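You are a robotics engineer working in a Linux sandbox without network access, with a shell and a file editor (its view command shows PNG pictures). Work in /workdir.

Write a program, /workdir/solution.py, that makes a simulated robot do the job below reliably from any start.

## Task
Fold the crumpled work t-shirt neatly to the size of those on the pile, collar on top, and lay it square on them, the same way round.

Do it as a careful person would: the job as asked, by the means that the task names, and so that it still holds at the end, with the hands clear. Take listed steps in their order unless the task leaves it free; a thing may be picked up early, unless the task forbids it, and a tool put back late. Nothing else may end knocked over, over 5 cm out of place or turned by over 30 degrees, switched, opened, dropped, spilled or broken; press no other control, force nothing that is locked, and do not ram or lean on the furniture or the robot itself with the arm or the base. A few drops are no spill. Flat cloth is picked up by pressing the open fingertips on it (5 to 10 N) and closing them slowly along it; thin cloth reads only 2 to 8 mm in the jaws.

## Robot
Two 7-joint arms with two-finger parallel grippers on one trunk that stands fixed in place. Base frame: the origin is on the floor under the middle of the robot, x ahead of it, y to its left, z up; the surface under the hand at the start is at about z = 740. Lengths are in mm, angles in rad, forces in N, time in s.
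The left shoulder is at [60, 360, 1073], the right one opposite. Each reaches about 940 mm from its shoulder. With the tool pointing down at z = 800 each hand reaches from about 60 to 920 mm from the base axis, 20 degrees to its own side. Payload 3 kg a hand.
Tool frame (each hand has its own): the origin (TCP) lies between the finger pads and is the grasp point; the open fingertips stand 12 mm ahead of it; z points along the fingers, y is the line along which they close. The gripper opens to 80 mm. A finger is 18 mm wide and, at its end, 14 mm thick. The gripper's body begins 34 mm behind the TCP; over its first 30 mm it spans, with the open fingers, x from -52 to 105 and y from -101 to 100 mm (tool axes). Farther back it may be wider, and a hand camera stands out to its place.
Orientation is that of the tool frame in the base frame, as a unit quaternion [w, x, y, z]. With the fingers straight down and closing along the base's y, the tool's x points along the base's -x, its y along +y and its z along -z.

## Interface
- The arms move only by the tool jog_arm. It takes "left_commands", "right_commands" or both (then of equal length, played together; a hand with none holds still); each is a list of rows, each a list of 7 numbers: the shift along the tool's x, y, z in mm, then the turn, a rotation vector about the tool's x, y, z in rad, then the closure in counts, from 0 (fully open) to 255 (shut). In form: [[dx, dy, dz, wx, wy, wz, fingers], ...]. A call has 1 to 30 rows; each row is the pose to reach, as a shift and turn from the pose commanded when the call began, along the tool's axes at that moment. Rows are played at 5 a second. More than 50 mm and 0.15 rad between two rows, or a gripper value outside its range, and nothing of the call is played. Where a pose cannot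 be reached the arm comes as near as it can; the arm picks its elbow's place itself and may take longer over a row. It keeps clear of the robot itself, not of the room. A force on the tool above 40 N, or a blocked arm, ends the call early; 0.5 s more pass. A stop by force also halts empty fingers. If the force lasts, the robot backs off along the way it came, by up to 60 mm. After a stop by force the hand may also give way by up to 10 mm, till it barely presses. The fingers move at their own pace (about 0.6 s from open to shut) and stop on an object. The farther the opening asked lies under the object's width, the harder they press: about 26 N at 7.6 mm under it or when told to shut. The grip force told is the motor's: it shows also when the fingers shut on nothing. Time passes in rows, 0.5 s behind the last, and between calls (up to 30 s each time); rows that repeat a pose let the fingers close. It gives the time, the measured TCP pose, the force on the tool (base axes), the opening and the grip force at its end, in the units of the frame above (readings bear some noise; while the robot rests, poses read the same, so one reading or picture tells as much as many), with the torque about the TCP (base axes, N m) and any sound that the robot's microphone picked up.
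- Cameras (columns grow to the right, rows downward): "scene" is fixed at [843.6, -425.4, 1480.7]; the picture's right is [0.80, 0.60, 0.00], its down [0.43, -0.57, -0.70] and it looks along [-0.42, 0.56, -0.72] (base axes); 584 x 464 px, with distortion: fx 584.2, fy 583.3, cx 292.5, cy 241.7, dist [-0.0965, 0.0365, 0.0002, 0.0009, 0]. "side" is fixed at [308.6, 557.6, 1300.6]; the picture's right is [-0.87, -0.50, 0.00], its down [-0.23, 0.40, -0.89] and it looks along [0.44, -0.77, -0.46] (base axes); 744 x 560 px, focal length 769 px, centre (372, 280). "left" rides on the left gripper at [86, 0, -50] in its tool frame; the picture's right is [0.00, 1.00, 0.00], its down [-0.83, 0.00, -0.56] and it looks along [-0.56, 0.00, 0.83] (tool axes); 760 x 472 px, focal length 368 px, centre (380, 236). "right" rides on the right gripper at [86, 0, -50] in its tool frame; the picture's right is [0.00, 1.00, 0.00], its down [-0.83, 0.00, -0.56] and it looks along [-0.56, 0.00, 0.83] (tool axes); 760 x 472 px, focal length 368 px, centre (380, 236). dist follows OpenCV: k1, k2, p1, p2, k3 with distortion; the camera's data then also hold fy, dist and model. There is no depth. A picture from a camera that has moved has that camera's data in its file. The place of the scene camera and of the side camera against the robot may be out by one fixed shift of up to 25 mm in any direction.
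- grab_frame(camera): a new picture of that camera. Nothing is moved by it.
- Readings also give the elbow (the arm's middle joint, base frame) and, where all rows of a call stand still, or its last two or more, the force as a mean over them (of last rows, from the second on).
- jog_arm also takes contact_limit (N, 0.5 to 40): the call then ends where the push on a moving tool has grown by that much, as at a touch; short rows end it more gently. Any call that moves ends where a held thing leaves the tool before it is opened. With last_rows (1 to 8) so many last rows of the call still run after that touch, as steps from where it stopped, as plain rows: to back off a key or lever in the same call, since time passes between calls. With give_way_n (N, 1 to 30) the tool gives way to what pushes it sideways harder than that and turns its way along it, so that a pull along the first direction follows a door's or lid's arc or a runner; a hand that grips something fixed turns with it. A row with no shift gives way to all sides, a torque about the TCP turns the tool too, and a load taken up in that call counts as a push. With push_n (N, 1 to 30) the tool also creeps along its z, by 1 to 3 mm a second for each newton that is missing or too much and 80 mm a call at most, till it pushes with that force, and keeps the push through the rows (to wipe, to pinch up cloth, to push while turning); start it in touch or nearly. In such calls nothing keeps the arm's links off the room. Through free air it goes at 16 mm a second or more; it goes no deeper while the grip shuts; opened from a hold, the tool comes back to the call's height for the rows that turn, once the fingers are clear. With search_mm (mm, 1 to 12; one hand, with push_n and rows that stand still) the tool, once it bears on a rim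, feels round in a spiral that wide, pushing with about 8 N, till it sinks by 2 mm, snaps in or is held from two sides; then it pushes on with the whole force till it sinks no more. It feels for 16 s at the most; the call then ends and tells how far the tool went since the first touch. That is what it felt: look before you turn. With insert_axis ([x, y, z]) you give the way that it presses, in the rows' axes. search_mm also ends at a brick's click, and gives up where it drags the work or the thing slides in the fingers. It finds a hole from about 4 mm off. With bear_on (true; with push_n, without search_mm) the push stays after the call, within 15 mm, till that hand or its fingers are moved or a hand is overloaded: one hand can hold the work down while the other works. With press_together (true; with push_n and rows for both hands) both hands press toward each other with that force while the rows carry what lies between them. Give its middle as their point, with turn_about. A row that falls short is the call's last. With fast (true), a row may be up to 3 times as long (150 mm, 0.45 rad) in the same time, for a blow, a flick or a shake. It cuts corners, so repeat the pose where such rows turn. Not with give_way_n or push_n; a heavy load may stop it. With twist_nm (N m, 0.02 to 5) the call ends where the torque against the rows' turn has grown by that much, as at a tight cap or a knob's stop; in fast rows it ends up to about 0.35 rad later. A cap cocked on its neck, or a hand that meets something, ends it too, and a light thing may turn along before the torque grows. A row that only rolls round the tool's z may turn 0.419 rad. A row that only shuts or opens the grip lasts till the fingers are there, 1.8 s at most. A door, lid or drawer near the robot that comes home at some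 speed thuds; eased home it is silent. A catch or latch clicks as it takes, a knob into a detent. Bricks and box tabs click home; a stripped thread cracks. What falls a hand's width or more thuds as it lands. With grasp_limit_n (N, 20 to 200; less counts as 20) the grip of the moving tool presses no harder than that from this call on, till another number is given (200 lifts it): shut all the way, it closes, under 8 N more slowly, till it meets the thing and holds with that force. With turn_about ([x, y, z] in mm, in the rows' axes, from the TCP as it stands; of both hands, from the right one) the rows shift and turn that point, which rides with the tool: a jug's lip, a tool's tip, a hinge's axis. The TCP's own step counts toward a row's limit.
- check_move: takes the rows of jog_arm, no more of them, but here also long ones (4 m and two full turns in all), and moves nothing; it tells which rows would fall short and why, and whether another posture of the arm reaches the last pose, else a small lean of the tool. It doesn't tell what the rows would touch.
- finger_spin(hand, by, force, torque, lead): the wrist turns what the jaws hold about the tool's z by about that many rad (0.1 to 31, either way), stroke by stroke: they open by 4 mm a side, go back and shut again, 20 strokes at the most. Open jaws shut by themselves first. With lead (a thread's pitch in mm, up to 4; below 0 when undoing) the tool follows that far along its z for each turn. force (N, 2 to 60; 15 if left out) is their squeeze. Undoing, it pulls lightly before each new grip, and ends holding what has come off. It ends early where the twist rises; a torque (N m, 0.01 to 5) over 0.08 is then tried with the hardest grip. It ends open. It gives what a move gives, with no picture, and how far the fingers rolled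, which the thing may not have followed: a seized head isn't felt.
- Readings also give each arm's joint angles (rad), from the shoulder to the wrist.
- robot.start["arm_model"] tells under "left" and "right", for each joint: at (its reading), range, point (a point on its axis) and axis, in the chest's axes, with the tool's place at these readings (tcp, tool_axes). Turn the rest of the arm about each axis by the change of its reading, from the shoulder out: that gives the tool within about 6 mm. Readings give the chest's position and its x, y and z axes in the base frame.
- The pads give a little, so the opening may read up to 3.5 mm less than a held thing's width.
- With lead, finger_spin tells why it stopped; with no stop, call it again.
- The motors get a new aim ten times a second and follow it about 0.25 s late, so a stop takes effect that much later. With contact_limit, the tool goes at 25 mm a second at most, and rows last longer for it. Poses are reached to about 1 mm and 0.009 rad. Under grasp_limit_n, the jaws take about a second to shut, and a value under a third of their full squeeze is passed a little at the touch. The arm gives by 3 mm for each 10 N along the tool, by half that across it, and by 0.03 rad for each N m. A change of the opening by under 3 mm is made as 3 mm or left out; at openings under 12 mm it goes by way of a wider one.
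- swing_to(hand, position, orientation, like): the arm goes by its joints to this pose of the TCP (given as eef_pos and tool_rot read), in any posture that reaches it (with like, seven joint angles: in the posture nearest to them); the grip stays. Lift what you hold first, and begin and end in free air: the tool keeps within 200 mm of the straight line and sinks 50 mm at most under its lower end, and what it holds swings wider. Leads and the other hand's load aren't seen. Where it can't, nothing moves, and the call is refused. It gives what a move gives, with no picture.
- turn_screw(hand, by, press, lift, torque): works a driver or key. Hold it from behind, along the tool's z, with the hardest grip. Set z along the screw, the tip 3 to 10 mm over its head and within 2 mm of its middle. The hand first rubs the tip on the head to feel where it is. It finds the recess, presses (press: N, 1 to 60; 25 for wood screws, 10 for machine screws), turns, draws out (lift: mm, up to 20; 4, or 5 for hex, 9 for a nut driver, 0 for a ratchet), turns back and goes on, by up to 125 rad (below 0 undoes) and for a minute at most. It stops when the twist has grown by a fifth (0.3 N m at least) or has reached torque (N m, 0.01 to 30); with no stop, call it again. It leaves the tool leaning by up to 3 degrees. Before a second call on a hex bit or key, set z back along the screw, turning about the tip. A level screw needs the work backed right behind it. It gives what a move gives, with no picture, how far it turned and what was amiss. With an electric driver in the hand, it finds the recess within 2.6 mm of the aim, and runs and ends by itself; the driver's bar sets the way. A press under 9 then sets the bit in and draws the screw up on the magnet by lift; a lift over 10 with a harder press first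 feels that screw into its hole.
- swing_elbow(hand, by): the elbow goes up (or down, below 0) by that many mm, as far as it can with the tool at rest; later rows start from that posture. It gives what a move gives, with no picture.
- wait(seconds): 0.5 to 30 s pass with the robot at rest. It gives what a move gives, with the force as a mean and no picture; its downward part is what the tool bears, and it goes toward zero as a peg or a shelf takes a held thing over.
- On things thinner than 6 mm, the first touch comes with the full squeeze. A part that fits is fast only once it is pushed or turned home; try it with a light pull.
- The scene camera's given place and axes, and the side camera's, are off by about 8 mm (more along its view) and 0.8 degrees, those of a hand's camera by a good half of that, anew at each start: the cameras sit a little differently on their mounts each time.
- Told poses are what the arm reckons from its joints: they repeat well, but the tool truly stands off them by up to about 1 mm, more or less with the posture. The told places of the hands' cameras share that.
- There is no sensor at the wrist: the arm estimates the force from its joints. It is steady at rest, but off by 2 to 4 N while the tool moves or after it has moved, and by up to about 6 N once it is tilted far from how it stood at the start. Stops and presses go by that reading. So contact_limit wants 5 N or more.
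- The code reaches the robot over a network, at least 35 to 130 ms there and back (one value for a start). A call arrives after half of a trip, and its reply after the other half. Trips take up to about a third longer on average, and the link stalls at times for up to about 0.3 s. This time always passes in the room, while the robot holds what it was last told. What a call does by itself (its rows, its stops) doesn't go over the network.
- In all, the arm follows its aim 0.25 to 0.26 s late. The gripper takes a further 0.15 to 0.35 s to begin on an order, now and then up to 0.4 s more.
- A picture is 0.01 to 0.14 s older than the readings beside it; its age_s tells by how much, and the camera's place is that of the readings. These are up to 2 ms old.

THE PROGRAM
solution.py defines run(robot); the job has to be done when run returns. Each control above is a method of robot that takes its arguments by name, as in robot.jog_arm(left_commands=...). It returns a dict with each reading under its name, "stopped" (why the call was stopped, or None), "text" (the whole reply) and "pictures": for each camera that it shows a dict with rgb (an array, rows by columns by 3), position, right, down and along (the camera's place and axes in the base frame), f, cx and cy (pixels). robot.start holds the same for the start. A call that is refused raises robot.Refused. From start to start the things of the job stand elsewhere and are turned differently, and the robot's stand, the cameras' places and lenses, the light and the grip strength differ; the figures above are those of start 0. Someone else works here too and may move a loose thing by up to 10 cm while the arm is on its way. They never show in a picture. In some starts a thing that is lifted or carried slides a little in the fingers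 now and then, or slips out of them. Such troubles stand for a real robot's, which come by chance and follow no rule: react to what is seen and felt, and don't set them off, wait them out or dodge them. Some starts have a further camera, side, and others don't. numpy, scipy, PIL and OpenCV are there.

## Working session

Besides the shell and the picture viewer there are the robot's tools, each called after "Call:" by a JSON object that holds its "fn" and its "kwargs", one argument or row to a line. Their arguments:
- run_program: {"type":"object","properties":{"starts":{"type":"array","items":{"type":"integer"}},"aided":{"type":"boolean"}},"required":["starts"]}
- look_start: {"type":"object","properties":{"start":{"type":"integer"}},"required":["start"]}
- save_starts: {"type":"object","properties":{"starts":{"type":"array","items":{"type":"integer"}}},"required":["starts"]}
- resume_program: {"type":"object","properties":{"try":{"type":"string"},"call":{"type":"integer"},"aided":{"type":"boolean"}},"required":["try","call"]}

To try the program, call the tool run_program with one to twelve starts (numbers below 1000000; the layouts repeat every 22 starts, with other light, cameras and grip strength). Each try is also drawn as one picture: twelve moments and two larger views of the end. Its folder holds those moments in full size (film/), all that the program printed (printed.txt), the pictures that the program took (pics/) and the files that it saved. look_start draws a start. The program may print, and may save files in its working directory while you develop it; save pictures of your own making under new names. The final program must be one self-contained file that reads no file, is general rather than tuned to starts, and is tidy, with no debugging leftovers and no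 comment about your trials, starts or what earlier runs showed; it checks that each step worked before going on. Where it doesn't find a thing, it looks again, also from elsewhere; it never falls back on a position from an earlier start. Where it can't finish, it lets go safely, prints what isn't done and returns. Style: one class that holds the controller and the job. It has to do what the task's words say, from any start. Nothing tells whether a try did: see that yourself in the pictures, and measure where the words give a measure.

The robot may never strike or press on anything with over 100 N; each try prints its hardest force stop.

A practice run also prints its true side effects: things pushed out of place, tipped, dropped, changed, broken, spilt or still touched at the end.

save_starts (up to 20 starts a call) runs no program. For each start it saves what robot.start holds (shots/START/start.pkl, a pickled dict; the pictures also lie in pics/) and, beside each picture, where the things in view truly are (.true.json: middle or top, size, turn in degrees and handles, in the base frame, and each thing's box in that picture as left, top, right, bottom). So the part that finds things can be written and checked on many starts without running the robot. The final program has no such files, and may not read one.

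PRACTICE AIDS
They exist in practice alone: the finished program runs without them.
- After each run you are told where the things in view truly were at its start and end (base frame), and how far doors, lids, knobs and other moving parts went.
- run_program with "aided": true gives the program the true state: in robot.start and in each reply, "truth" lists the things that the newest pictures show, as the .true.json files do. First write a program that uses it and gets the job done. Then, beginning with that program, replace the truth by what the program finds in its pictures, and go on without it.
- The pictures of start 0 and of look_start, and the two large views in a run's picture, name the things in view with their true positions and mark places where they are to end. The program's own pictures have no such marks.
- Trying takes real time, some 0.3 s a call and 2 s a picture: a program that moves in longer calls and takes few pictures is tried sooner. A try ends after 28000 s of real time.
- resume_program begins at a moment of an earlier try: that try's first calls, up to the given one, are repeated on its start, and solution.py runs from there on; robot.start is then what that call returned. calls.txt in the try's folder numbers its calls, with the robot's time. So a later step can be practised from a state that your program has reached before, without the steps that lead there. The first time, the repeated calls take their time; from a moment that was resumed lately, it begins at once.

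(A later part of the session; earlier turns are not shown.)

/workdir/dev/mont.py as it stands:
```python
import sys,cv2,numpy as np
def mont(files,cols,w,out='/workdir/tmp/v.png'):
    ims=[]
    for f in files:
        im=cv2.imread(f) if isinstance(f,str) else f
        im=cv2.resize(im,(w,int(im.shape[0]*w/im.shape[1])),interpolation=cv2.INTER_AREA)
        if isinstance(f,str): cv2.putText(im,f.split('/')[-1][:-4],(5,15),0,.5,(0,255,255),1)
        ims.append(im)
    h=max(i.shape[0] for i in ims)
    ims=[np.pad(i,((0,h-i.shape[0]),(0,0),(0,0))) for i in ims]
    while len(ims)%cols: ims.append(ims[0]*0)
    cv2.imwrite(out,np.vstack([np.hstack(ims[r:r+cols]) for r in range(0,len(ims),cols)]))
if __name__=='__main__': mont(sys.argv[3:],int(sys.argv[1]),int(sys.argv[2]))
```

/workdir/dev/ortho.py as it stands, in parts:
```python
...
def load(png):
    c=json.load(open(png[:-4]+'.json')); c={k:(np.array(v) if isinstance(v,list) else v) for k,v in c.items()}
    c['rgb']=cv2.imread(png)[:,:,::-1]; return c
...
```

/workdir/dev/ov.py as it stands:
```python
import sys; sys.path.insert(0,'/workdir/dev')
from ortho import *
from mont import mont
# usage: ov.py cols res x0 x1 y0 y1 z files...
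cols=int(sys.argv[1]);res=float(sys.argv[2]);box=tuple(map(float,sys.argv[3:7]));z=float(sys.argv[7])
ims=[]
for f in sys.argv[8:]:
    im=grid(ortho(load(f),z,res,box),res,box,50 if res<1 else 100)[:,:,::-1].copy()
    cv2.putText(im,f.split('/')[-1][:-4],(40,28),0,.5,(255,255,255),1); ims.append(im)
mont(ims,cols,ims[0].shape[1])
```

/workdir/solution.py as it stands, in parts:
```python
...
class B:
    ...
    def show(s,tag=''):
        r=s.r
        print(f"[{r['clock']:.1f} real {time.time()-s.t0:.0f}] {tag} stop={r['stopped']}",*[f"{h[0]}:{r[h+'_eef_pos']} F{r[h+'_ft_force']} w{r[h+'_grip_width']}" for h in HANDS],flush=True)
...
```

View /workdir/tmp/v.png

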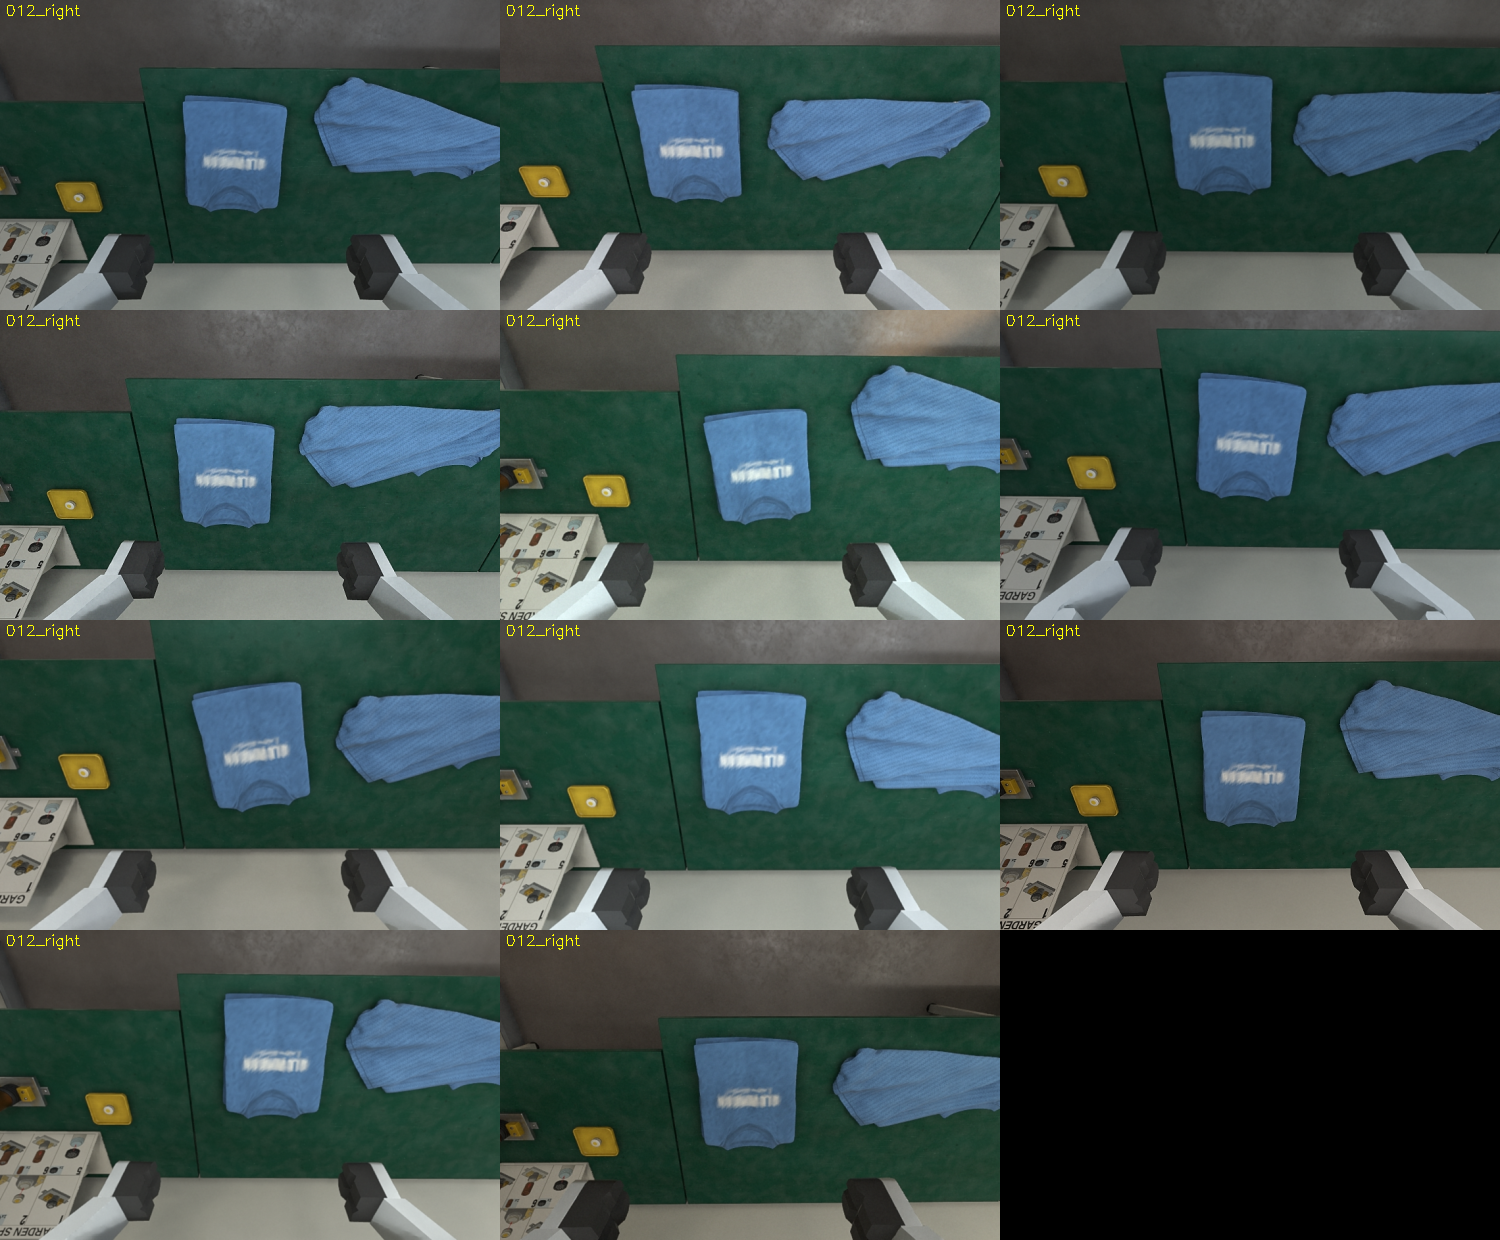

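```bash
cd /workdir; python3 dev/ov.py 3 1.7 300 1020 -420 480 745 runs/011_start1/pics/049_right.png runs/035_start1/pics/091_right.png runs/036_start1/pics/112_right.png runs/042_start1/pics/134_right.png runs/038_start1/pics/143_right.png runs/039_start1/pics/160_right.png && echo ok
```

```text
ok
```

View /workdir/tmp/v.png

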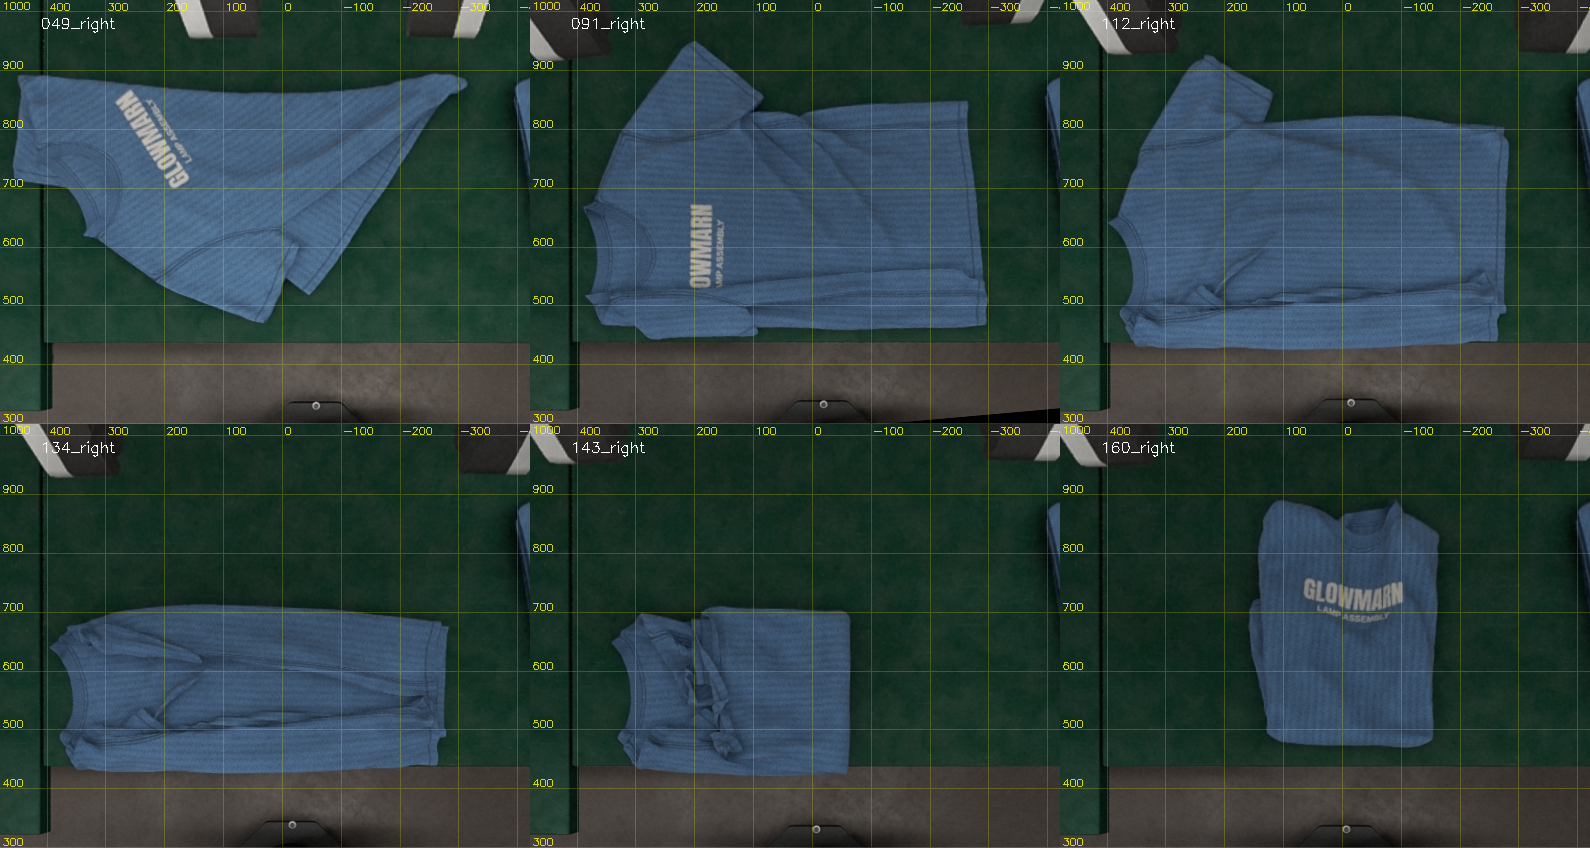

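```bash
cd /workdir; for r in 009 010; do echo == $r; cut -c1-230 runs/${r}_start1/printed.txt; ls runs/${r}_start1/pics | grep png | grep -v ^000; done; python3 dev/mont.py 3 520 $(ls runs/009_start1/pics/*right.png | grep -v /000) $(ls runs/010_start1/pics/*left.png | grep -v /000) $(ls runs/011_start1/pics/*side.png | grep -v /000 | head -1)
```

```text
== 009
[23.8 real 10] back stop=None l:[560.4, 129.1, 1419.5] F[-0.5, 0.6, -2.1] w6.8 r:[519.6, -150.9, 1000.5] F[0.5, 1.4, 0.0] w80.0
[26.7 real 25] lay stop=None l:[558.7, 379.5, 1149.6] F[-1.4, 0.6, -1.0] w6.4 r:[519.7, -151.2, 1000.4] F[1.2, -0.3, 0.0] w80.0
[28.3 real 32] look stop=None l:[558.0, 379.5, 1149.9] F[0.4, 0.8, -0.8] w6.4 r:[540.5, 59.7, 949.0] F[-0.5, 0.2, 0.1] w80.0
   truth right [[515.0, 75.0, 745.0], [602.0, 219.0, 742.0], [601.0, 357.0, 1041.0], [552.0, 263.0, 741.0]] [649.0, 350.0, 962.0] 0.13 1164.0
   truth scene [[515.0, 75.0, 745.0], [602.0, 219.0, 742.0], [601.0, 359.0, 1041.0], [552.0, 263.0, 741.0]] [648.0, 349.0, 962.0] 0.13 1164.0
[30.4 real 42] above stop=None l:[558.1, 379.7, 1149.8] F[-1.0, 0.7, -1.8] w6.4 r:[515.5, 107.3, 760.5] F[-0.7, 0.9, 3.7] w40.3
[31.8 real 48] press stop=None l:[558.0, 379.7, 1149.9] F[-1.2, 0.8, -1.7] w6.4 r:[515.4, 106.7, 756.4] F[-1.3, -0.7, 3.8] w40.2
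[35.5 real 62] close stop=None l:[558.0, 379.7, 1149.9] F[-1.1, 0.8, -1.8] w6.4 r:[517.0, 107.1, 755.8] F[1.3, -0.5, 7.2] w3.1
[36.6 real 67] lift stop=None l:[558.0, 379.6, 1149.9] F[-0.7, 0.4, -1.4] w6.4 r:[513.3, 104.3, 826.0] F[-0.7, -0.1, 0.5] w3.1
   truth right [[522.0, 76.0, 802.0], [602.0, 219.0, 742.0], [601.0, 357.0, 1041.0], [552.0, 263.0, 741.0]] [647.0, 348.0, 962.0] 0.12 1164.0
014_scene.png
019_right.png
020_scene.png
026_right.png
== 010
[38.3 real 12] open stop=None l:[560.2, 381.2, 1149.9] F[0.5, 0.7, 0.3] w79.7 r:[540.8, 49.7, 1000.3] F[-0.1, 0.3, -0.8] w3.1
[42.6 real 30] lift stop=None l:[450.3, 449.1, 1099.9] F[1.2, 0.0, -2.2] w79.7 r:[582.9, -120.4, 1719.6] F[-1.8, -1.3, -1.1] w3.1
   truth left [[614.0, -140.0, 1710.0], [577.0, -170.0, 1327.0], [640.0, -95.0, 998.0], [579.0, -126.0, 1212.0]] [543.0, -96.0, 1078.0] 0.06 1731.0
   truth scene [[614.0, -140.0, 1710.0], [578.0, -167.0, 1327.0], [638.0, -99.0, 999.0], [579.0, -126.0, 1213.0]] [544.0, -96.0, 1079.0] 0.06 1731.0
[47.3 real 60] lay stop=None l:[560.4, 100.1, 979.8] F[-0.2, 0.3, -1.1] w79.7 r:[558.6, -268.7, 1280.8] F[-1.6, -0.5, 0.1] w3.0
   truth left [[584.0, -295.0, 1271.0], [568.0, -285.0, 874.0], [605.0, 77.0, 741.0], [567.0, -258.0, 761.0]] [481.0, -38.0, 742.0] 0.16 1288.0
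   truth scene [[584.0, -295.0, 1270.0], [565.0, -284.0, 874.0], [605.0, 77.0, 741.0], [561.0, -254.0, 761.0]] [481.0, -38.0, 742.0] 0.16 1287.0
028_right.png
032_left.png
033_scene.png
035_left.png
036_scene.png
```

View /workdir/tmp/v.png

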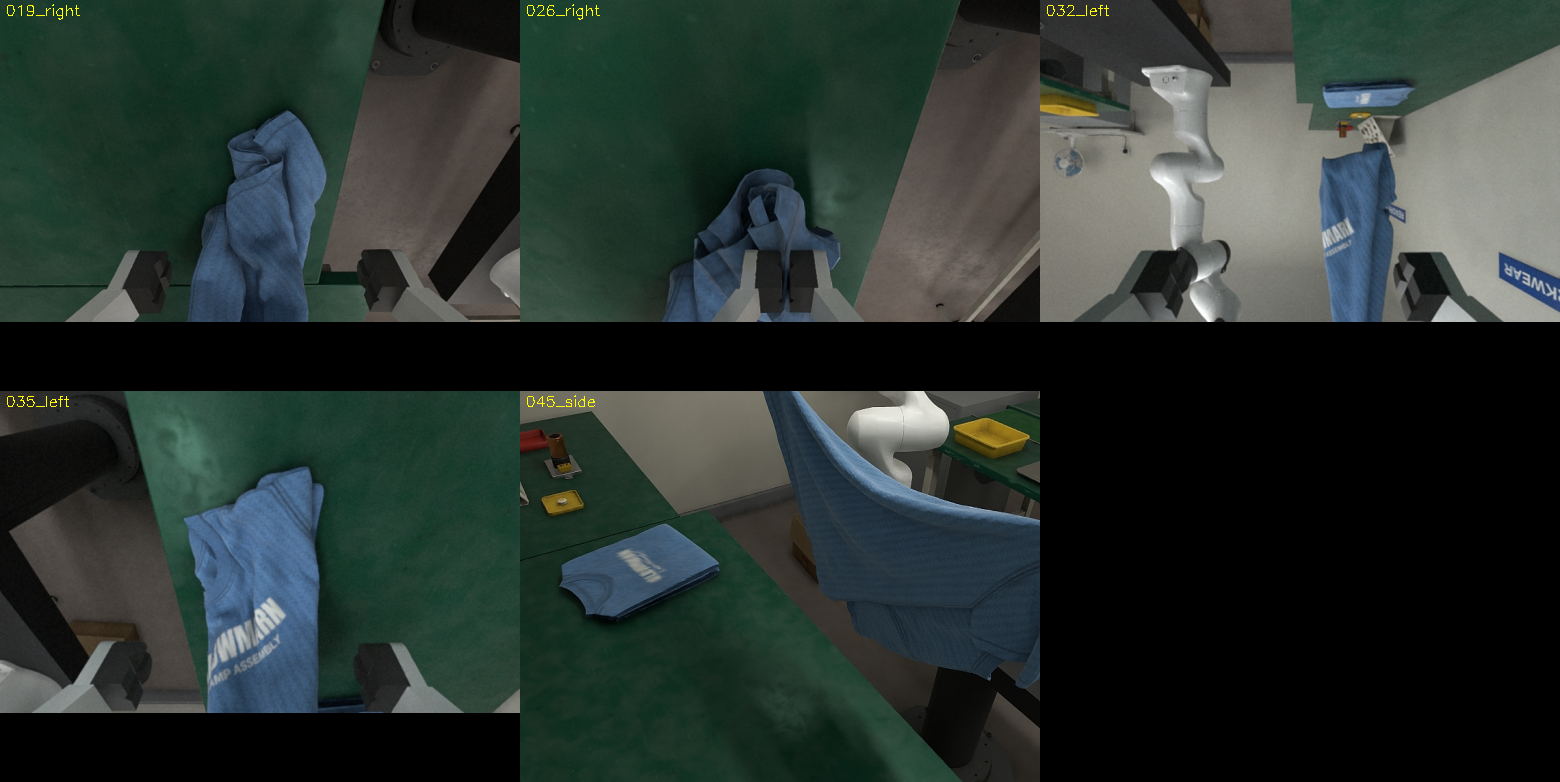

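```bash
cd /workdir; cat > dev/col.py <<'E'
import sys,glob,pickle; sys.path.insert(0,'dev')
from ortho import *
out=[]
for f in sorted(glob.glob('shots/*/pics/000_right.png')+glob.glob('shots/*/pics/000_left.png')+glob.glob('runs/043*/pics/012_right.png')):
    im=cv2.GaussianBlur(cv2.imread(f)[:,:,::-1].astype('f4'),(0,0),1.2)[:330]
    s=im.sum(2)+1; r=im[...,0]/s; d=(im[...,2]-im[...,1])/s
    cloth=(d>.06)&(r<.29)&(r>.14); bench=(d<-.04)&(r<.27); tray=(d>.2)&(r<=.14); floor=(r>.3)&(s>120)
    q=lambda a,m:np.percentile(a[m],[2,50,98]) if m.sum()>1500 else [np.nan]*3
    out.append(np.r_[q(d,cloth),q(r,cloth),q(d,bench),q(r,bench),q(d,tray),q(r,tray),q(d,floor),q(r,floor)])
o=np.array(out); np.set_printoptions(precision=3,suppress=True,linewidth=200)
for k,n in enumerate(['cloth d','cloth r','bench d','bench r','tray d','tray r','floor d','floor r']): print(n,'min',np.nanmin(o[:,3*k:3*k+3],0),'max',np.nanmax(o[:,3*k:3*k+3],0))
E
python3 dev/col.py; python3 - <<'E'
import json,glob
for n in range(22):
    T={}
    for f in glob.glob(f'/workdir/shots/{n}/pics/*.true.json'):
        for t in json.load(open(f))['things']: T[t['name']]=t
    print(n,{k:(v.get('centre') or v.get('middle') or v.get('top'),v.get('turn')) for k,v in T.items() if 'shirt' not in k})
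E
```

```text
cloth d min [0.061 0.07  0.083] max [0.105 0.143 0.158]
cloth r min [0.2   0.209 0.226] max [0.248 0.256 0.268]
bench d min [-0.176 -0.139 -0.116] max [-0.081 -0.056 -0.041]
bench r min [0.14  0.184 0.214] max [0.195 0.237 0.265]
tray d min [0.221 0.252 0.316] max [0.27  0.32  0.384]
tray r min [0.003 0.082 0.119] max [0.013 0.119 0.139]
floor d min [-0.287 -0.046 -0.039] max [0.015 0.023 0.204]
floor r min [0.301 0.31  0.317] max [0.36  0.367 0.646]
0 {}
1 {}
2 {}
3 {}
4 {}
5 {}
6 {}
7 {}
8 {}
9 {}
10 {}
11 {}
12 {'spacer sleeve': ([711.0, 634.0, 765.0], None)}
13 {}
14 {}
15 {}
16 {}
17 {}
18 {}
19 {}
20 {}
21 {}
```

```bash
mkdir -p /workdir/dev && cd /workdir && cat > dev/main.py <<'E'
"""Fold a crumpled t-shirt and lay it on the pile, with two arms and their hand cameras.

The shirt is untangled by hanging it from one hand after the other, laid face down across the
bench, folded at both sides and at the hem, and turned over onto the pile. Only one arm reaches
the pile, so the pile is slid between the arms for that step and slid back afterwards.
Lengths are in mm and angles in degrees, in the base frame.
"""
import cv2
import numpy as np
from scipy import ndimage
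from scipy.spatial.transform import Rotation

LEFT, RIGHT = 'left', 'right'
HANDS = (LEFT, RIGHT)
SIDE = {LEFT: 1, RIGHT: -1}
OPEN, SHUT = 0, 255

# Arm geometry.
SHOULDER = {LEFT: np.array([60., 360., 1073.]), RIGHT: np.array([60., -360., 1073.])}
TOOL_LENGTH, WRIST_OFFSET, ARM_LENGTH, FINGERTIP = 210., 88., 706., 12.

# Heights of the bench and of the top of the pile.
BENCH, PILE_TOP = 740., 779.

# Plan view of the bench: its corner, the size of a cell and the number of cells.
MAP_CORNER, CELL, MAP_SHAPE = np.array([250., -950.]), 2., (450, 850)

# The shirt: distances from its middle line, and the size it is folded to.
COLLAR_TIP, SHOULDER_POINT, SIDE_SEAM = 77., 203., 235.
SHIRT_LENGTH, HALF_WIDTH, FOLDED_LENGTH = 660., 137., 363.


class ShirtFolder:
    """The controller and the job. A step that does not work raises RuntimeError."""

    def __init__(self, robot):
        self.robot = robot
        self.state = robot.start
        self.grip = {h: round(SHUT * (1 - min(self.width(h), 80) / 80)) for h in HANDS}
        self.edge = None        # x of the bench's front edge
        self.pile = None        # the pile as last seen: centre, yaw, half length, half width
        self.home = None        # where the pile belongs, while it is elsewhere
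        self.near = None        # x of the shirt's near fold
        self.hem = None         # y of the shirt's hem

    def note(self, *words):
        pass

    # ---------------------------------------------------------------- geometry

    @staticmethod
    def unit(angle):
        return np.array([np.cos(np.radians(angle)), np.sin(np.radians(angle))])

    @staticmethod
    def heading(vector):
        return np.degrees(np.arctan2(vector[1], vector[0]))

    @classmethod
    def tool(cls, yaw=0., tilt=0., towards=0.):
        """Fingers down, turned by yaw, then leant by tilt towards a compass direction."""
        lean = Rotation.from_rotvec(np.append(cls.unit(towards - 90), 0) * np.radians(tilt))
        turn = Rotation.from_euler('z', yaw, degrees=True)
        return (lean * turn).as_matrix() @ np.diag([-1., 1., -1.])

    @staticmethod
    def reaches(hand, point, rotation):
        axis = rotation[:, 2]
        arm = np.asarray(point) - TOOL_LENGTH * axis - SHOULDER[hand]
        along = arm @ axis
        return np.hypot(along, np.linalg.norm(arm - along * axis) - WRIST_OFFSET) <= ARM_LENGTH

    def aim(self, hand, point, yaw, tilt=0., towards=None):
        """A waypoint in the air, leant away from the shoulder as far as the reach needs."""
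        point = np.array(point, float)
        if towards is None:
            towards = self.heading(point - SHOULDER[hand])
        while tilt < 85 and not self.reaches(hand, point, self.tool(yaw, tilt, towards)):
            tilt += 2.5
        return point, self.tool(yaw, tilt, towards)

    def pinch_pose(self, hand, spot, yaws, least=0.):
        """Yaw, tilt and its direction with which both fingertips reach a spot on the bench."""
        for yaw in yaws:
            camera_down = self.unit(yaw) @ (spot - SHOULDER[hand][:2]) > 0
            towards = yaw if camera_down else yaw + 180
            for tilt in np.arange(least, 21 if camera_down else 36, 2.5):
                rotation = self.tool(yaw, tilt, towards)
                if self.reaches(hand, np.append(spot, BENCH) - FINGERTIP * rotation[:, 2], rotation):
                    return yaw, tilt, towards
        return None

    # ---------------------------------------------------------------- motion

    def position(self, hand):
        return np.array(self.state[hand + '_eef_pos'], float)

    def rotation(self, hand):
        w, x, y, z = self.state[hand + '_tool_rot']
        return Rotation.from_quat([x, y, z, w]).as_matrix()

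    def width(self, hand):
        return self.state[hand + '_grip_width']

    def jog(self, **arguments):
        try:
            self.state = self.robot.jog_arm(**arguments)
        except self.robot.Refused as refusal:
            raise RuntimeError(f'a move was refused: {refusal}') from refusal
        if self.state['stopped']:
            raise RuntimeError(f"a move was stopped: {self.state['stopped']}")

    def move(self, step=45., exact=True, **paths):
        """Take the hands together through waypoints (position, rotation); None keeps a part."""
        tracks = {h: [(self.position(h), self.rotation(h))] for h in paths}
        for goals in zip(*paths.values()):
            legs, rows = {}, 1
            for hand, (point, rotation) in zip(paths, goals):
                start, turned = tracks[hand][-1]
                shift = np.zeros(3) if point is None else np.asarray(point) - start
                turn = np.zeros(3) if rotation is None else Rotation.from_matrix(turned.T @ rotation).as_rotvec()
                legs[hand] = start, turned, shift, turn
                rows = max(rows, int(np.ceil(max(np.linalg.norm(shift) / step, np.linalg.norm(turn) / .13))))
            for hand, (start, turned, shift, turn) in legs.items():
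                tracks[hand] += [(start + t * shift, turned @ Rotation.from_rotvec(t * turn).as_matrix())
                                 for t in np.arange(1, rows + 1) / rows]
        for first in range(1, len(tracks[next(iter(paths))]), 30):
            commands = {}
            for hand, track in tracks.items():
                start, turned = self.position(hand), self.rotation(hand)
                commands[hand + '_commands'] = [
                    [*(turned.T @ (point - start)).tolist(),
                     *Rotation.from_matrix(turned.T @ rotation).as_rotvec().tolist(), self.grip[hand]]
                    for point, rotation in track[first:first + 30]]
            self.jog(**commands)
        for hand, track in tracks.items():
            if exact and np.linalg.norm(self.position(hand) - track[-1][0]) > 25:
                raise RuntimeError(f'the {hand} hand did not reach {track[-1][0].round()}')

    def set_grips(self, hands, closures, **options):
        self.grip.update({h: int(closures[-1]) for h in hands})
        self.jog(**{h + '_commands': [[0, 0, 0, 0, 0, 0, int(c)] for c in closures] for h in hands}, **options)

    def swing(self, hand, point, yaw, tilt=0., towards=0.):
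        """Bring an empty hand through free air to a pose, in an easy posture."""
        point, rotation = np.array(point, float), self.tool(yaw, tilt, towards)
        bearing = np.radians(self.heading(point - SHOULDER[hand]))
        x, y, z, w = Rotation.from_matrix(rotation).as_quat().tolist()
        posture = [-SIDE[hand] * bearing, .5, 0, 2, 0, .9, -SIDE[hand] * (bearing - np.radians(yaw))]
        try:
            self.state = self.robot.swing_to(hand=hand, position=point.tolist(), orientation=[w, x, y, z],
                                             like=[float(q) for q in posture])
        except self.robot.Refused:
            self.move(**{hand: [(point, rotation)]})
        if self.state['stopped']:
            raise RuntimeError(f"a swing was stopped: {self.state['stopped']}")

    def park(self, hand):
        place = np.array([400., SIDE[hand] * 540., 1150.])
        if np.linalg.norm(self.position(hand) - place) > 20:
            self.swing(hand, place, -SIDE[hand] * 45)

    def pinch(self, spots, opening=40., height=BENCH + 2):
        """Pinch up cloth; spots gives for each hand a place and a pose from pinch_pose."""
        def over(hand, rise):
            spot, pose = spots[hand]
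            rotation = self.tool(*pose)
            return np.append(spot, height + rise) - FINGERTIP * rotation[:, 2], rotation

        closure = round(SHUT * (1 - opening / 80))
        for hand, (spot, pose) in spots.items():
            if pose is None:
                raise RuntimeError(f'the {hand} hand cannot reach the cloth at {spot.round()}')
        for hand, (spot, pose) in spots.items():
            self.grip[hand] = closure
            if np.linalg.norm(self.position(hand) - over(hand, 70)[0]) > 120:
                self.swing(hand, over(hand, 120)[0], *pose)
        self.move(**{h: [over(h, rise) for rise in (70, 35, 15, 6)] for h in spots})
        self.set_grips(spots, [closure] * 4, push_n=7)
        self.set_grips(spots, [closure, (closure + SHUT) // 2, SHUT, SHUT, SHUT], push_n=7)
        self.check_held(*spots)

    def check_held(self, *hands):
        for hand in hands:
            if self.width(hand) < .7:
                raise RuntimeError(f'the {hand} hand holds no cloth')

    def carry(self, step=45., exact=True, **paths):
        self.move(step, exact, **paths)
        self.check_held(*paths)

    def let_go(self, *hands):
        """Open a little, so as not to spread the cloth, and rise clear of it."""
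        self.set_grips(hands, [min(145, *(self.grip[h] for h in hands))] * 3)
        self.move(exact=False, **{h: [(self.position(h) + [0, 0, 90], None)] for h in hands})
        self.set_grips(hands, [OPEN])

    def arc(self, start, end, rise, pose_at, count=6):
        """Waypoints of a low arc over the bench; pose_at gives the tool's rotation from 0 to 1."""
        angles = np.pi * np.arange(1, count + 1) / count
        return [(np.append(start + t * (end - start), BENCH + 29 + rise * np.sin(angle)), pose_at(t))
                for angle, t in zip(angles, (1 - np.cos(angles)) / 2)]

    # ---------------------------------------------------------------- vision

    def picture(self, hand):
        return self.robot.grab_frame(camera=hand)['pictures'][hand]

    def look(self, hand, x, y, z=1330., tilt=-12.):
        """A picture of the bench from above, with the other hand out of the way."""
        self.park(RIGHT if hand == LEFT else LEFT)
        self.swing(hand, [x, y, z], 0, tilt)
        return self.picture(hand)

    @staticmethod
    def cells():
        return MAP_CORNER + CELL * np.stack(np.indices(MAP_SHAPE), -1)

    @classmethod
    def classify(cls, picture, height):
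        """Plan views at a height of where a picture shows cloth, the bench, and white print."""
        rays = np.dstack([cls.cells(), np.full(MAP_SHAPE, height)]) - np.asarray(picture['position'])
        depth = np.maximum(rays @ picture['along'], 1.)
        column = picture['f'] * (rays @ picture['right']) / depth + picture['cx'] - .5
        row = picture['f'] * (rays @ picture['down']) / depth + picture['cy'] - .5
        smooth = cv2.GaussianBlur(np.asarray(picture['rgb'], np.float32), (0, 0), .8)
        rgb = cv2.remap(smooth, column.astype(np.float32), row.astype(np.float32), cv2.INTER_LINEAR)
        light = rgb.sum(2) + 1
        red, green, blue = np.moveaxis(rgb, 2, 0) / light
        bench = (green - blue > .03) & (red < .28) & (light > 25)
        if bench.sum() < 2000:
            raise RuntimeError('the bench is not in view')
        bluish = (blue - green > .1 - np.median((green - blue)[bench])) & (blue - red > .08) & (light > 60)
        plastic = ndimage.binary_opening(bluish & (red < .15) & (blue - green > .18), iterations=2)
        cloth = bluish & ~ndimage.binary_dilation(plastic, iterations=12)
        cloth = ndimage.binary_opening(ndimage.binary_closing(cloth, iterations=1), iterations=1)
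        filled = ndimage.binary_fill_holes(cloth)
        white = filled & ~cloth & (light > (np.median(light[cloth]) if cloth.any() else 0))
        return filled, bench, white

    @staticmethod
    def parts(mask):
        """The connected parts of a plan view that could be a garment, the largest first."""
        labels, count = ndimage.label(mask)
        areas = np.bincount(labels.ravel(), minlength=count + 1)[1:] * CELL ** 2
        return [labels == k + 1 for k in np.argsort(-areas) if areas[k] > 8000]

    @staticmethod
    def outline(mask):
        contours, _ = cv2.findContours(mask.astype(np.uint8), cv2.RETR_EXTERNAL, cv2.CHAIN_APPROX_NONE)
        return MAP_CORNER + CELL * max(contours, key=len)[:, 0, ::-1]

    @staticmethod
    def farthest(points, direction):
        return points[np.argmax(points @ np.asarray(direction, float))]

    def inside(self, mask, point, radius):
        """The middle of the cloth that lies within a radius of a point on its outline."""
        cells = self.cells()[mask]
        return cells[np.linalg.norm(cells - point, axis=1) < radius].mean(0)

    def rectangle(self, mask, along=0.):
        """Centre, yaw, half length and half width of a folded garment that lies about along a heading."""
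        points = self.outline(mask)

        def box(yaw):
            axes = np.array([self.unit(yaw), self.unit(yaw + 90)])
            local = points @ axes.T
            low, high = local.min(0), local.max(0)
            gap = np.minimum(local - low, high - local).min(1)
            return np.minimum(gap, 25).mean(), (low + high) / 2 @ axes, yaw, *((high - low) / 2)

        return min((box(yaw) for yaw in along + np.arange(-40, 40.1, .5)), key=lambda fit: fit[0])[1:]

    def footprint(self, margin):
        centre, yaw, half_length, half_width = self.pile
        cells = self.cells() - centre
        return ((np.abs(cells @ self.unit(yaw)) < half_length + margin)
                & (np.abs(cells @ self.unit(yaw + 90)) < half_width + margin))

    def see_pile(self, picture, height=PILE_TOP):
        """The rectangle of the folded stack with a print on top, if the picture shows one."""
        cloth, _, white = self.classify(picture, height)
        found = []
        for part in self.parts(cloth):
            fit = self.rectangle(part)
            fill = part.sum() * CELL ** 2 / (4 * fit[2] * fit[3])
            if 150 < fit[2] < 225 and 115 < fit[3] < 180 and fill > .75 and (white & part).sum() > 100:
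                found.append(fit)
        return min(found, key=lambda fit: fit[0][1]) if found else None

    def find_pile(self, height=PILE_TOP):
        """Look for the pile where it was last seen, then along the bench."""
        places = [(540., -450.), (540., -150.), (600., -650.)]
        if self.pile is not None:
            places.insert(0, (np.clip(self.pile[0][0] - 130, 500, 660), min(self.pile[0][1], -50)))
        for x, y in places:
            picture = self.look(RIGHT, x, y, 1270., -10.)
            fit = self.see_pile(picture, height)
            if fit is not None:
                self.pile = fit
                self.note('pile', fit)
                return picture
        raise RuntimeError('the pile was not found')

    def see_shirt(self, picture, height=BENCH + 5):
        """Plan views of the shirt and of its print, or None."""
        cloth, _, white = self.classify(picture, height)
        pile = self.footprint(25)
        parts = [part for part in self.parts(cloth) if (part & pile).sum() < .6 * part.sum()]
        parts = self.parts(parts[0] & ~pile) if parts else []
        return (parts[0], white & parts[0]) if parts else None

    def find_shirt(self, height=BENCH + 5):
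        """Look down on the shirt, from elsewhere too if it does not show."""
        for hand, x, y in ((LEFT, 540., 220.), (RIGHT, 540., -100.), (LEFT, 480., 450.)):
            seen = self.see_shirt(self.look(hand, x, y), height)
            if seen is not None:
                return seen
        raise RuntimeError('the shirt was not found')

    def survey(self):
        """Find the pile and the bench's edge, and choose where the shirt is folded."""
        cloth, bench, _ = self.classify(self.find_pile(), BENCH)
        top = ndimage.binary_opening(cloth | bench, iterations=4)
        first = round((self.pile[0][1] - MAP_CORNER[1]) / CELL)
        self.edge = MAP_CORNER[0] + CELL * np.median(np.argmax(top[:, first:first + 150], axis=0))
        self.near = float(np.clip(self.edge + 5, 440, max(495, self.edge - 50)))
        centre, yaw, half_length, half_width = self.pile
        pile_side = centre[1] + half_width + half_length * abs(self.unit(yaw)[1])
        left_limit = SHOULDER[LEFT][1] - np.sqrt(860 ** 2 - (self.near + 230 - SHOULDER[LEFT][0]) ** 2)
        self.hem = max(-200., pile_side + 70, left_limit)
        self.note('edge', self.edge, 'near', self.near, 'hem', self.hem)

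    # ---------------------------------------------------------------- untangling

    def hang_and_trail(self, hand, x, end_y):
        """Let the shirt hang from a hand and lower it slantwise, so that its lowest point lies out."""
        side = SIDE[hand]
        yaw, top_y = -side * 90, end_y - side * 370
        start = self.position(hand)
        self.carry(**{hand: [self.aim(hand, start + [0, 0, 200], yaw),
                             self.aim(hand, [x, (start[1] + top_y) / 2, 1300], yaw, 40),
                             self.aim(hand, [x, top_y, 1560], yaw, 65)]})
        self.set_grips([hand], [SHUT] * 3)
        self.carry(35, **{hand: [self.aim(hand, [x, top_y, 1530], yaw, 65),
                                 self.aim(hand, [x, end_y, 1160], yaw, 30, 0)]})

    def take_tail(self, hand, x, y):
        """Pinch the end of the shirt that trails on the bench towards this hand's side."""
        side = SIDE[hand]
        yaw = -side * 90
        for attempt in range(3):
            self.swing(hand, [x - 20, y + side * (40 + 50 * attempt), 1000], yaw)
            seen = self.see_shirt(self.picture(hand))
            if seen is None:
                continue
            tip = self.farthest(self.outline(seen[0]), [0, side])
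            spot = self.inside(seen[0], tip, 32)
            self.note('tail', hand, tip, spot)
            try:
                return self.pinch({hand: (spot, self.pinch_pose(hand, spot, [yaw]))})
            except RuntimeError:
                self.let_go(hand)
        raise RuntimeError('the lowest point of the shirt was not caught')

    def untangle(self, end):
        """From an end of the heap to a hem corner in the right hand and a sleeve in the left."""
        shirt, _ = self.find_shirt(BENCH + 12)
        points = self.outline(shirt)
        points = points[(points[:, 0] > self.edge + 15) & (np.linalg.norm(points - SHOULDER[LEFT][:2], axis=1) < 850)]
        if not len(points):
            raise RuntimeError('the shirt lies out of reach')
        spot = self.inside(shirt, self.farthest(points, [0, end]), 50)
        self.note('heap', spot)
        self.pinch({LEFT: (spot, self.pinch_pose(LEFT, spot, [-90, -180]))}, 50., BENCH + 6)
        x = max(570., self.edge + 110)
        self.hang_and_trail(LEFT, x, 370.)
        self.take_tail(RIGHT, x, 50.)
        self.carry(right=[(self.position(RIGHT) + [0, 0, 120], None)])
        self.set_grips([LEFT], [OPEN] * 3)
        self.park(LEFT)
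        self.hang_and_trail(RIGHT, x, self.hem)
        self.take_tail(LEFT, x, self.hem + 320)

    def lay_diagonal(self):
        """Stretch the shirt between the hands and lay it out; the right hand keeps its corner."""
        right_y, left_y, near = self.hem, self.hem + 670, float(np.clip(self.edge + 20, 450, 500))

        def both(*points):
            return {h: [self.aim(h, [x, y, z], -SIDE[h] * 90, tilt, 0) for x, z, tilt in points]
                    for h, y in ((LEFT, left_y), (RIGHT, right_y))}

        start = self.position(LEFT)
        self.carry(left=[(start + [0, 0, 150], None), self.aim(LEFT, [600, left_y - 60, 1280], -90, 30, 0)],
                   right=[(None, None), self.aim(RIGHT, [600, right_y, 1280], 90, 30, 0)])
        self.carry(**both((620, 1290, 30), (900, 1280, 60)))
        self.carry(35, **both((910, 1200, 55), (near + 60, 830, 0), (near, 775, 0)))
        self.let_go(LEFT)

    def shoulder_of_diagonal(self, shirt, corner):
        """The shoulder point on the side of the hem corner that is held, or None if it is no hem corner."""
        points = self.outline(shirt)
        points = points[points[:, 0] > corner[0] + 60]
        if len(points) < 100:
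            raise RuntimeError('the shirt did not spread')
        away = np.linalg.norm(points - corner, axis=1)
        cells = self.cells()[shirt]
        deep = cells[cells[:, 0] > corner[0] + 150]
        self.note('diagonal', len(deep) * CELL ** 2, deep.mean(0) - corner if len(deep) else None, points[:, 0].max() - corner[0])
        if len(deep) * CELL ** 2 < 15000:
            raise RuntimeError('the shirt did not spread')
        if deep[:, 1].mean() - corner[1] < 320:
            return None
        point = self.farthest(points[np.abs(away - 595) < 3], [1, 0])
        return self.inside(shirt, point, 25)

    def take_side(self):
        """Take the shoulder above the held hem corner. False if the shirt lies the other way round."""
        self.swing(LEFT, [560, self.hem + 420, 1300], 0, -10)
        seen = self.see_shirt(self.picture(LEFT))
        if seen is None:
            raise RuntimeError('the shirt was not found')
        corner = self.position(RIGHT)[:2]
        spot = self.shoulder_of_diagonal(seen[0], corner)
        self.note('shoulder', spot)
        if spot is None:
            return False
        self.pinch({LEFT: (spot, self.pinch_pose(LEFT, spot, [0, -180]))})
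        self.lay_by_side(np.linalg.norm(spot - corner) + 15, (0, 90), min(self.near + HALF_WIDTH, 615))
        return True

    # ---------------------------------------------------------------- folding

    def lay_by_side(self, span, yaws, middle):
        """Lift the shirt by a shoulder and a hem corner, draw it flat towards the robot with its
        middle line at an x, and fold the held side back onto it."""
        y = {RIGHT: self.hem + 18, LEFT: self.hem + 18 + span}
        yaw = dict(zip(HANDS, yaws))

        def both(*points):
            return {h: [self.aim(h, [x, y[h], z + 15 * (h == RIGHT)], yaw[h], tilt, 0) for x, z, tilt in points]
                    for h in HANDS}

        self.carry(**{h: [(self.position(h) + [-10, 0, 100], None), *path]
                      for h, path in both((620, 1150, 20), (640, 1370, 30)).items()})
        self.carry(35, **both((880, 1370, 65), (min(945, middle + 385), 1290, 70)))
        turn = {LEFT: middle - 183, RIGHT: middle - 219}
        end = {LEFT: 2 * (self.near + 3) - turn[LEFT], RIGHT: 2 * (self.near + 5) - turn[RIGHT]}
        self.carry(35, **{h: [*path, self.aim(h, [turn[h] + 150, y[h], 860], yaw[h]),
                              self.aim(h, [turn[h], y[h], BENCH + 35], yaw[h])]
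                          for h, path in both((min(900, middle + 300), 1180, 45)).items()})
        self.carry(20, **{h: [([turn[h] + t * (end[h] - turn[h]), y[h], BENCH + 33 + rise * (end[h] - turn[h])],
                               self.tool(yaw[h], tilt))
                              for t, rise, tilt in ((.1, .23, 0), (.47, .36, 0), (.85, .19, -15), (1, 0, -15))]
                          for h in HANDS})
        self.let_go(*HANDS)

    def landmarks(self, shirt):
        """Collar tip, shoulder point, sleeve tip and hem corner on the far side of the flat shirt."""
        points = self.outline(shirt)
        points = points[points[:, 0] > points[:, 0].min() + 130]
        if len(points) < 100:
            raise RuntimeError('the shirt does not lie flat')
        collar = self.farthest(points, [.25, 1])
        hem = self.farthest(points, [1, -1.2])
        beyond = points[(points[:, 0] > collar[0]) & (np.abs(np.linalg.norm(points - collar, axis=1) - 138) < 3)]
        if not len(beyond):
            raise RuntimeError('the shirt shows no shoulder')
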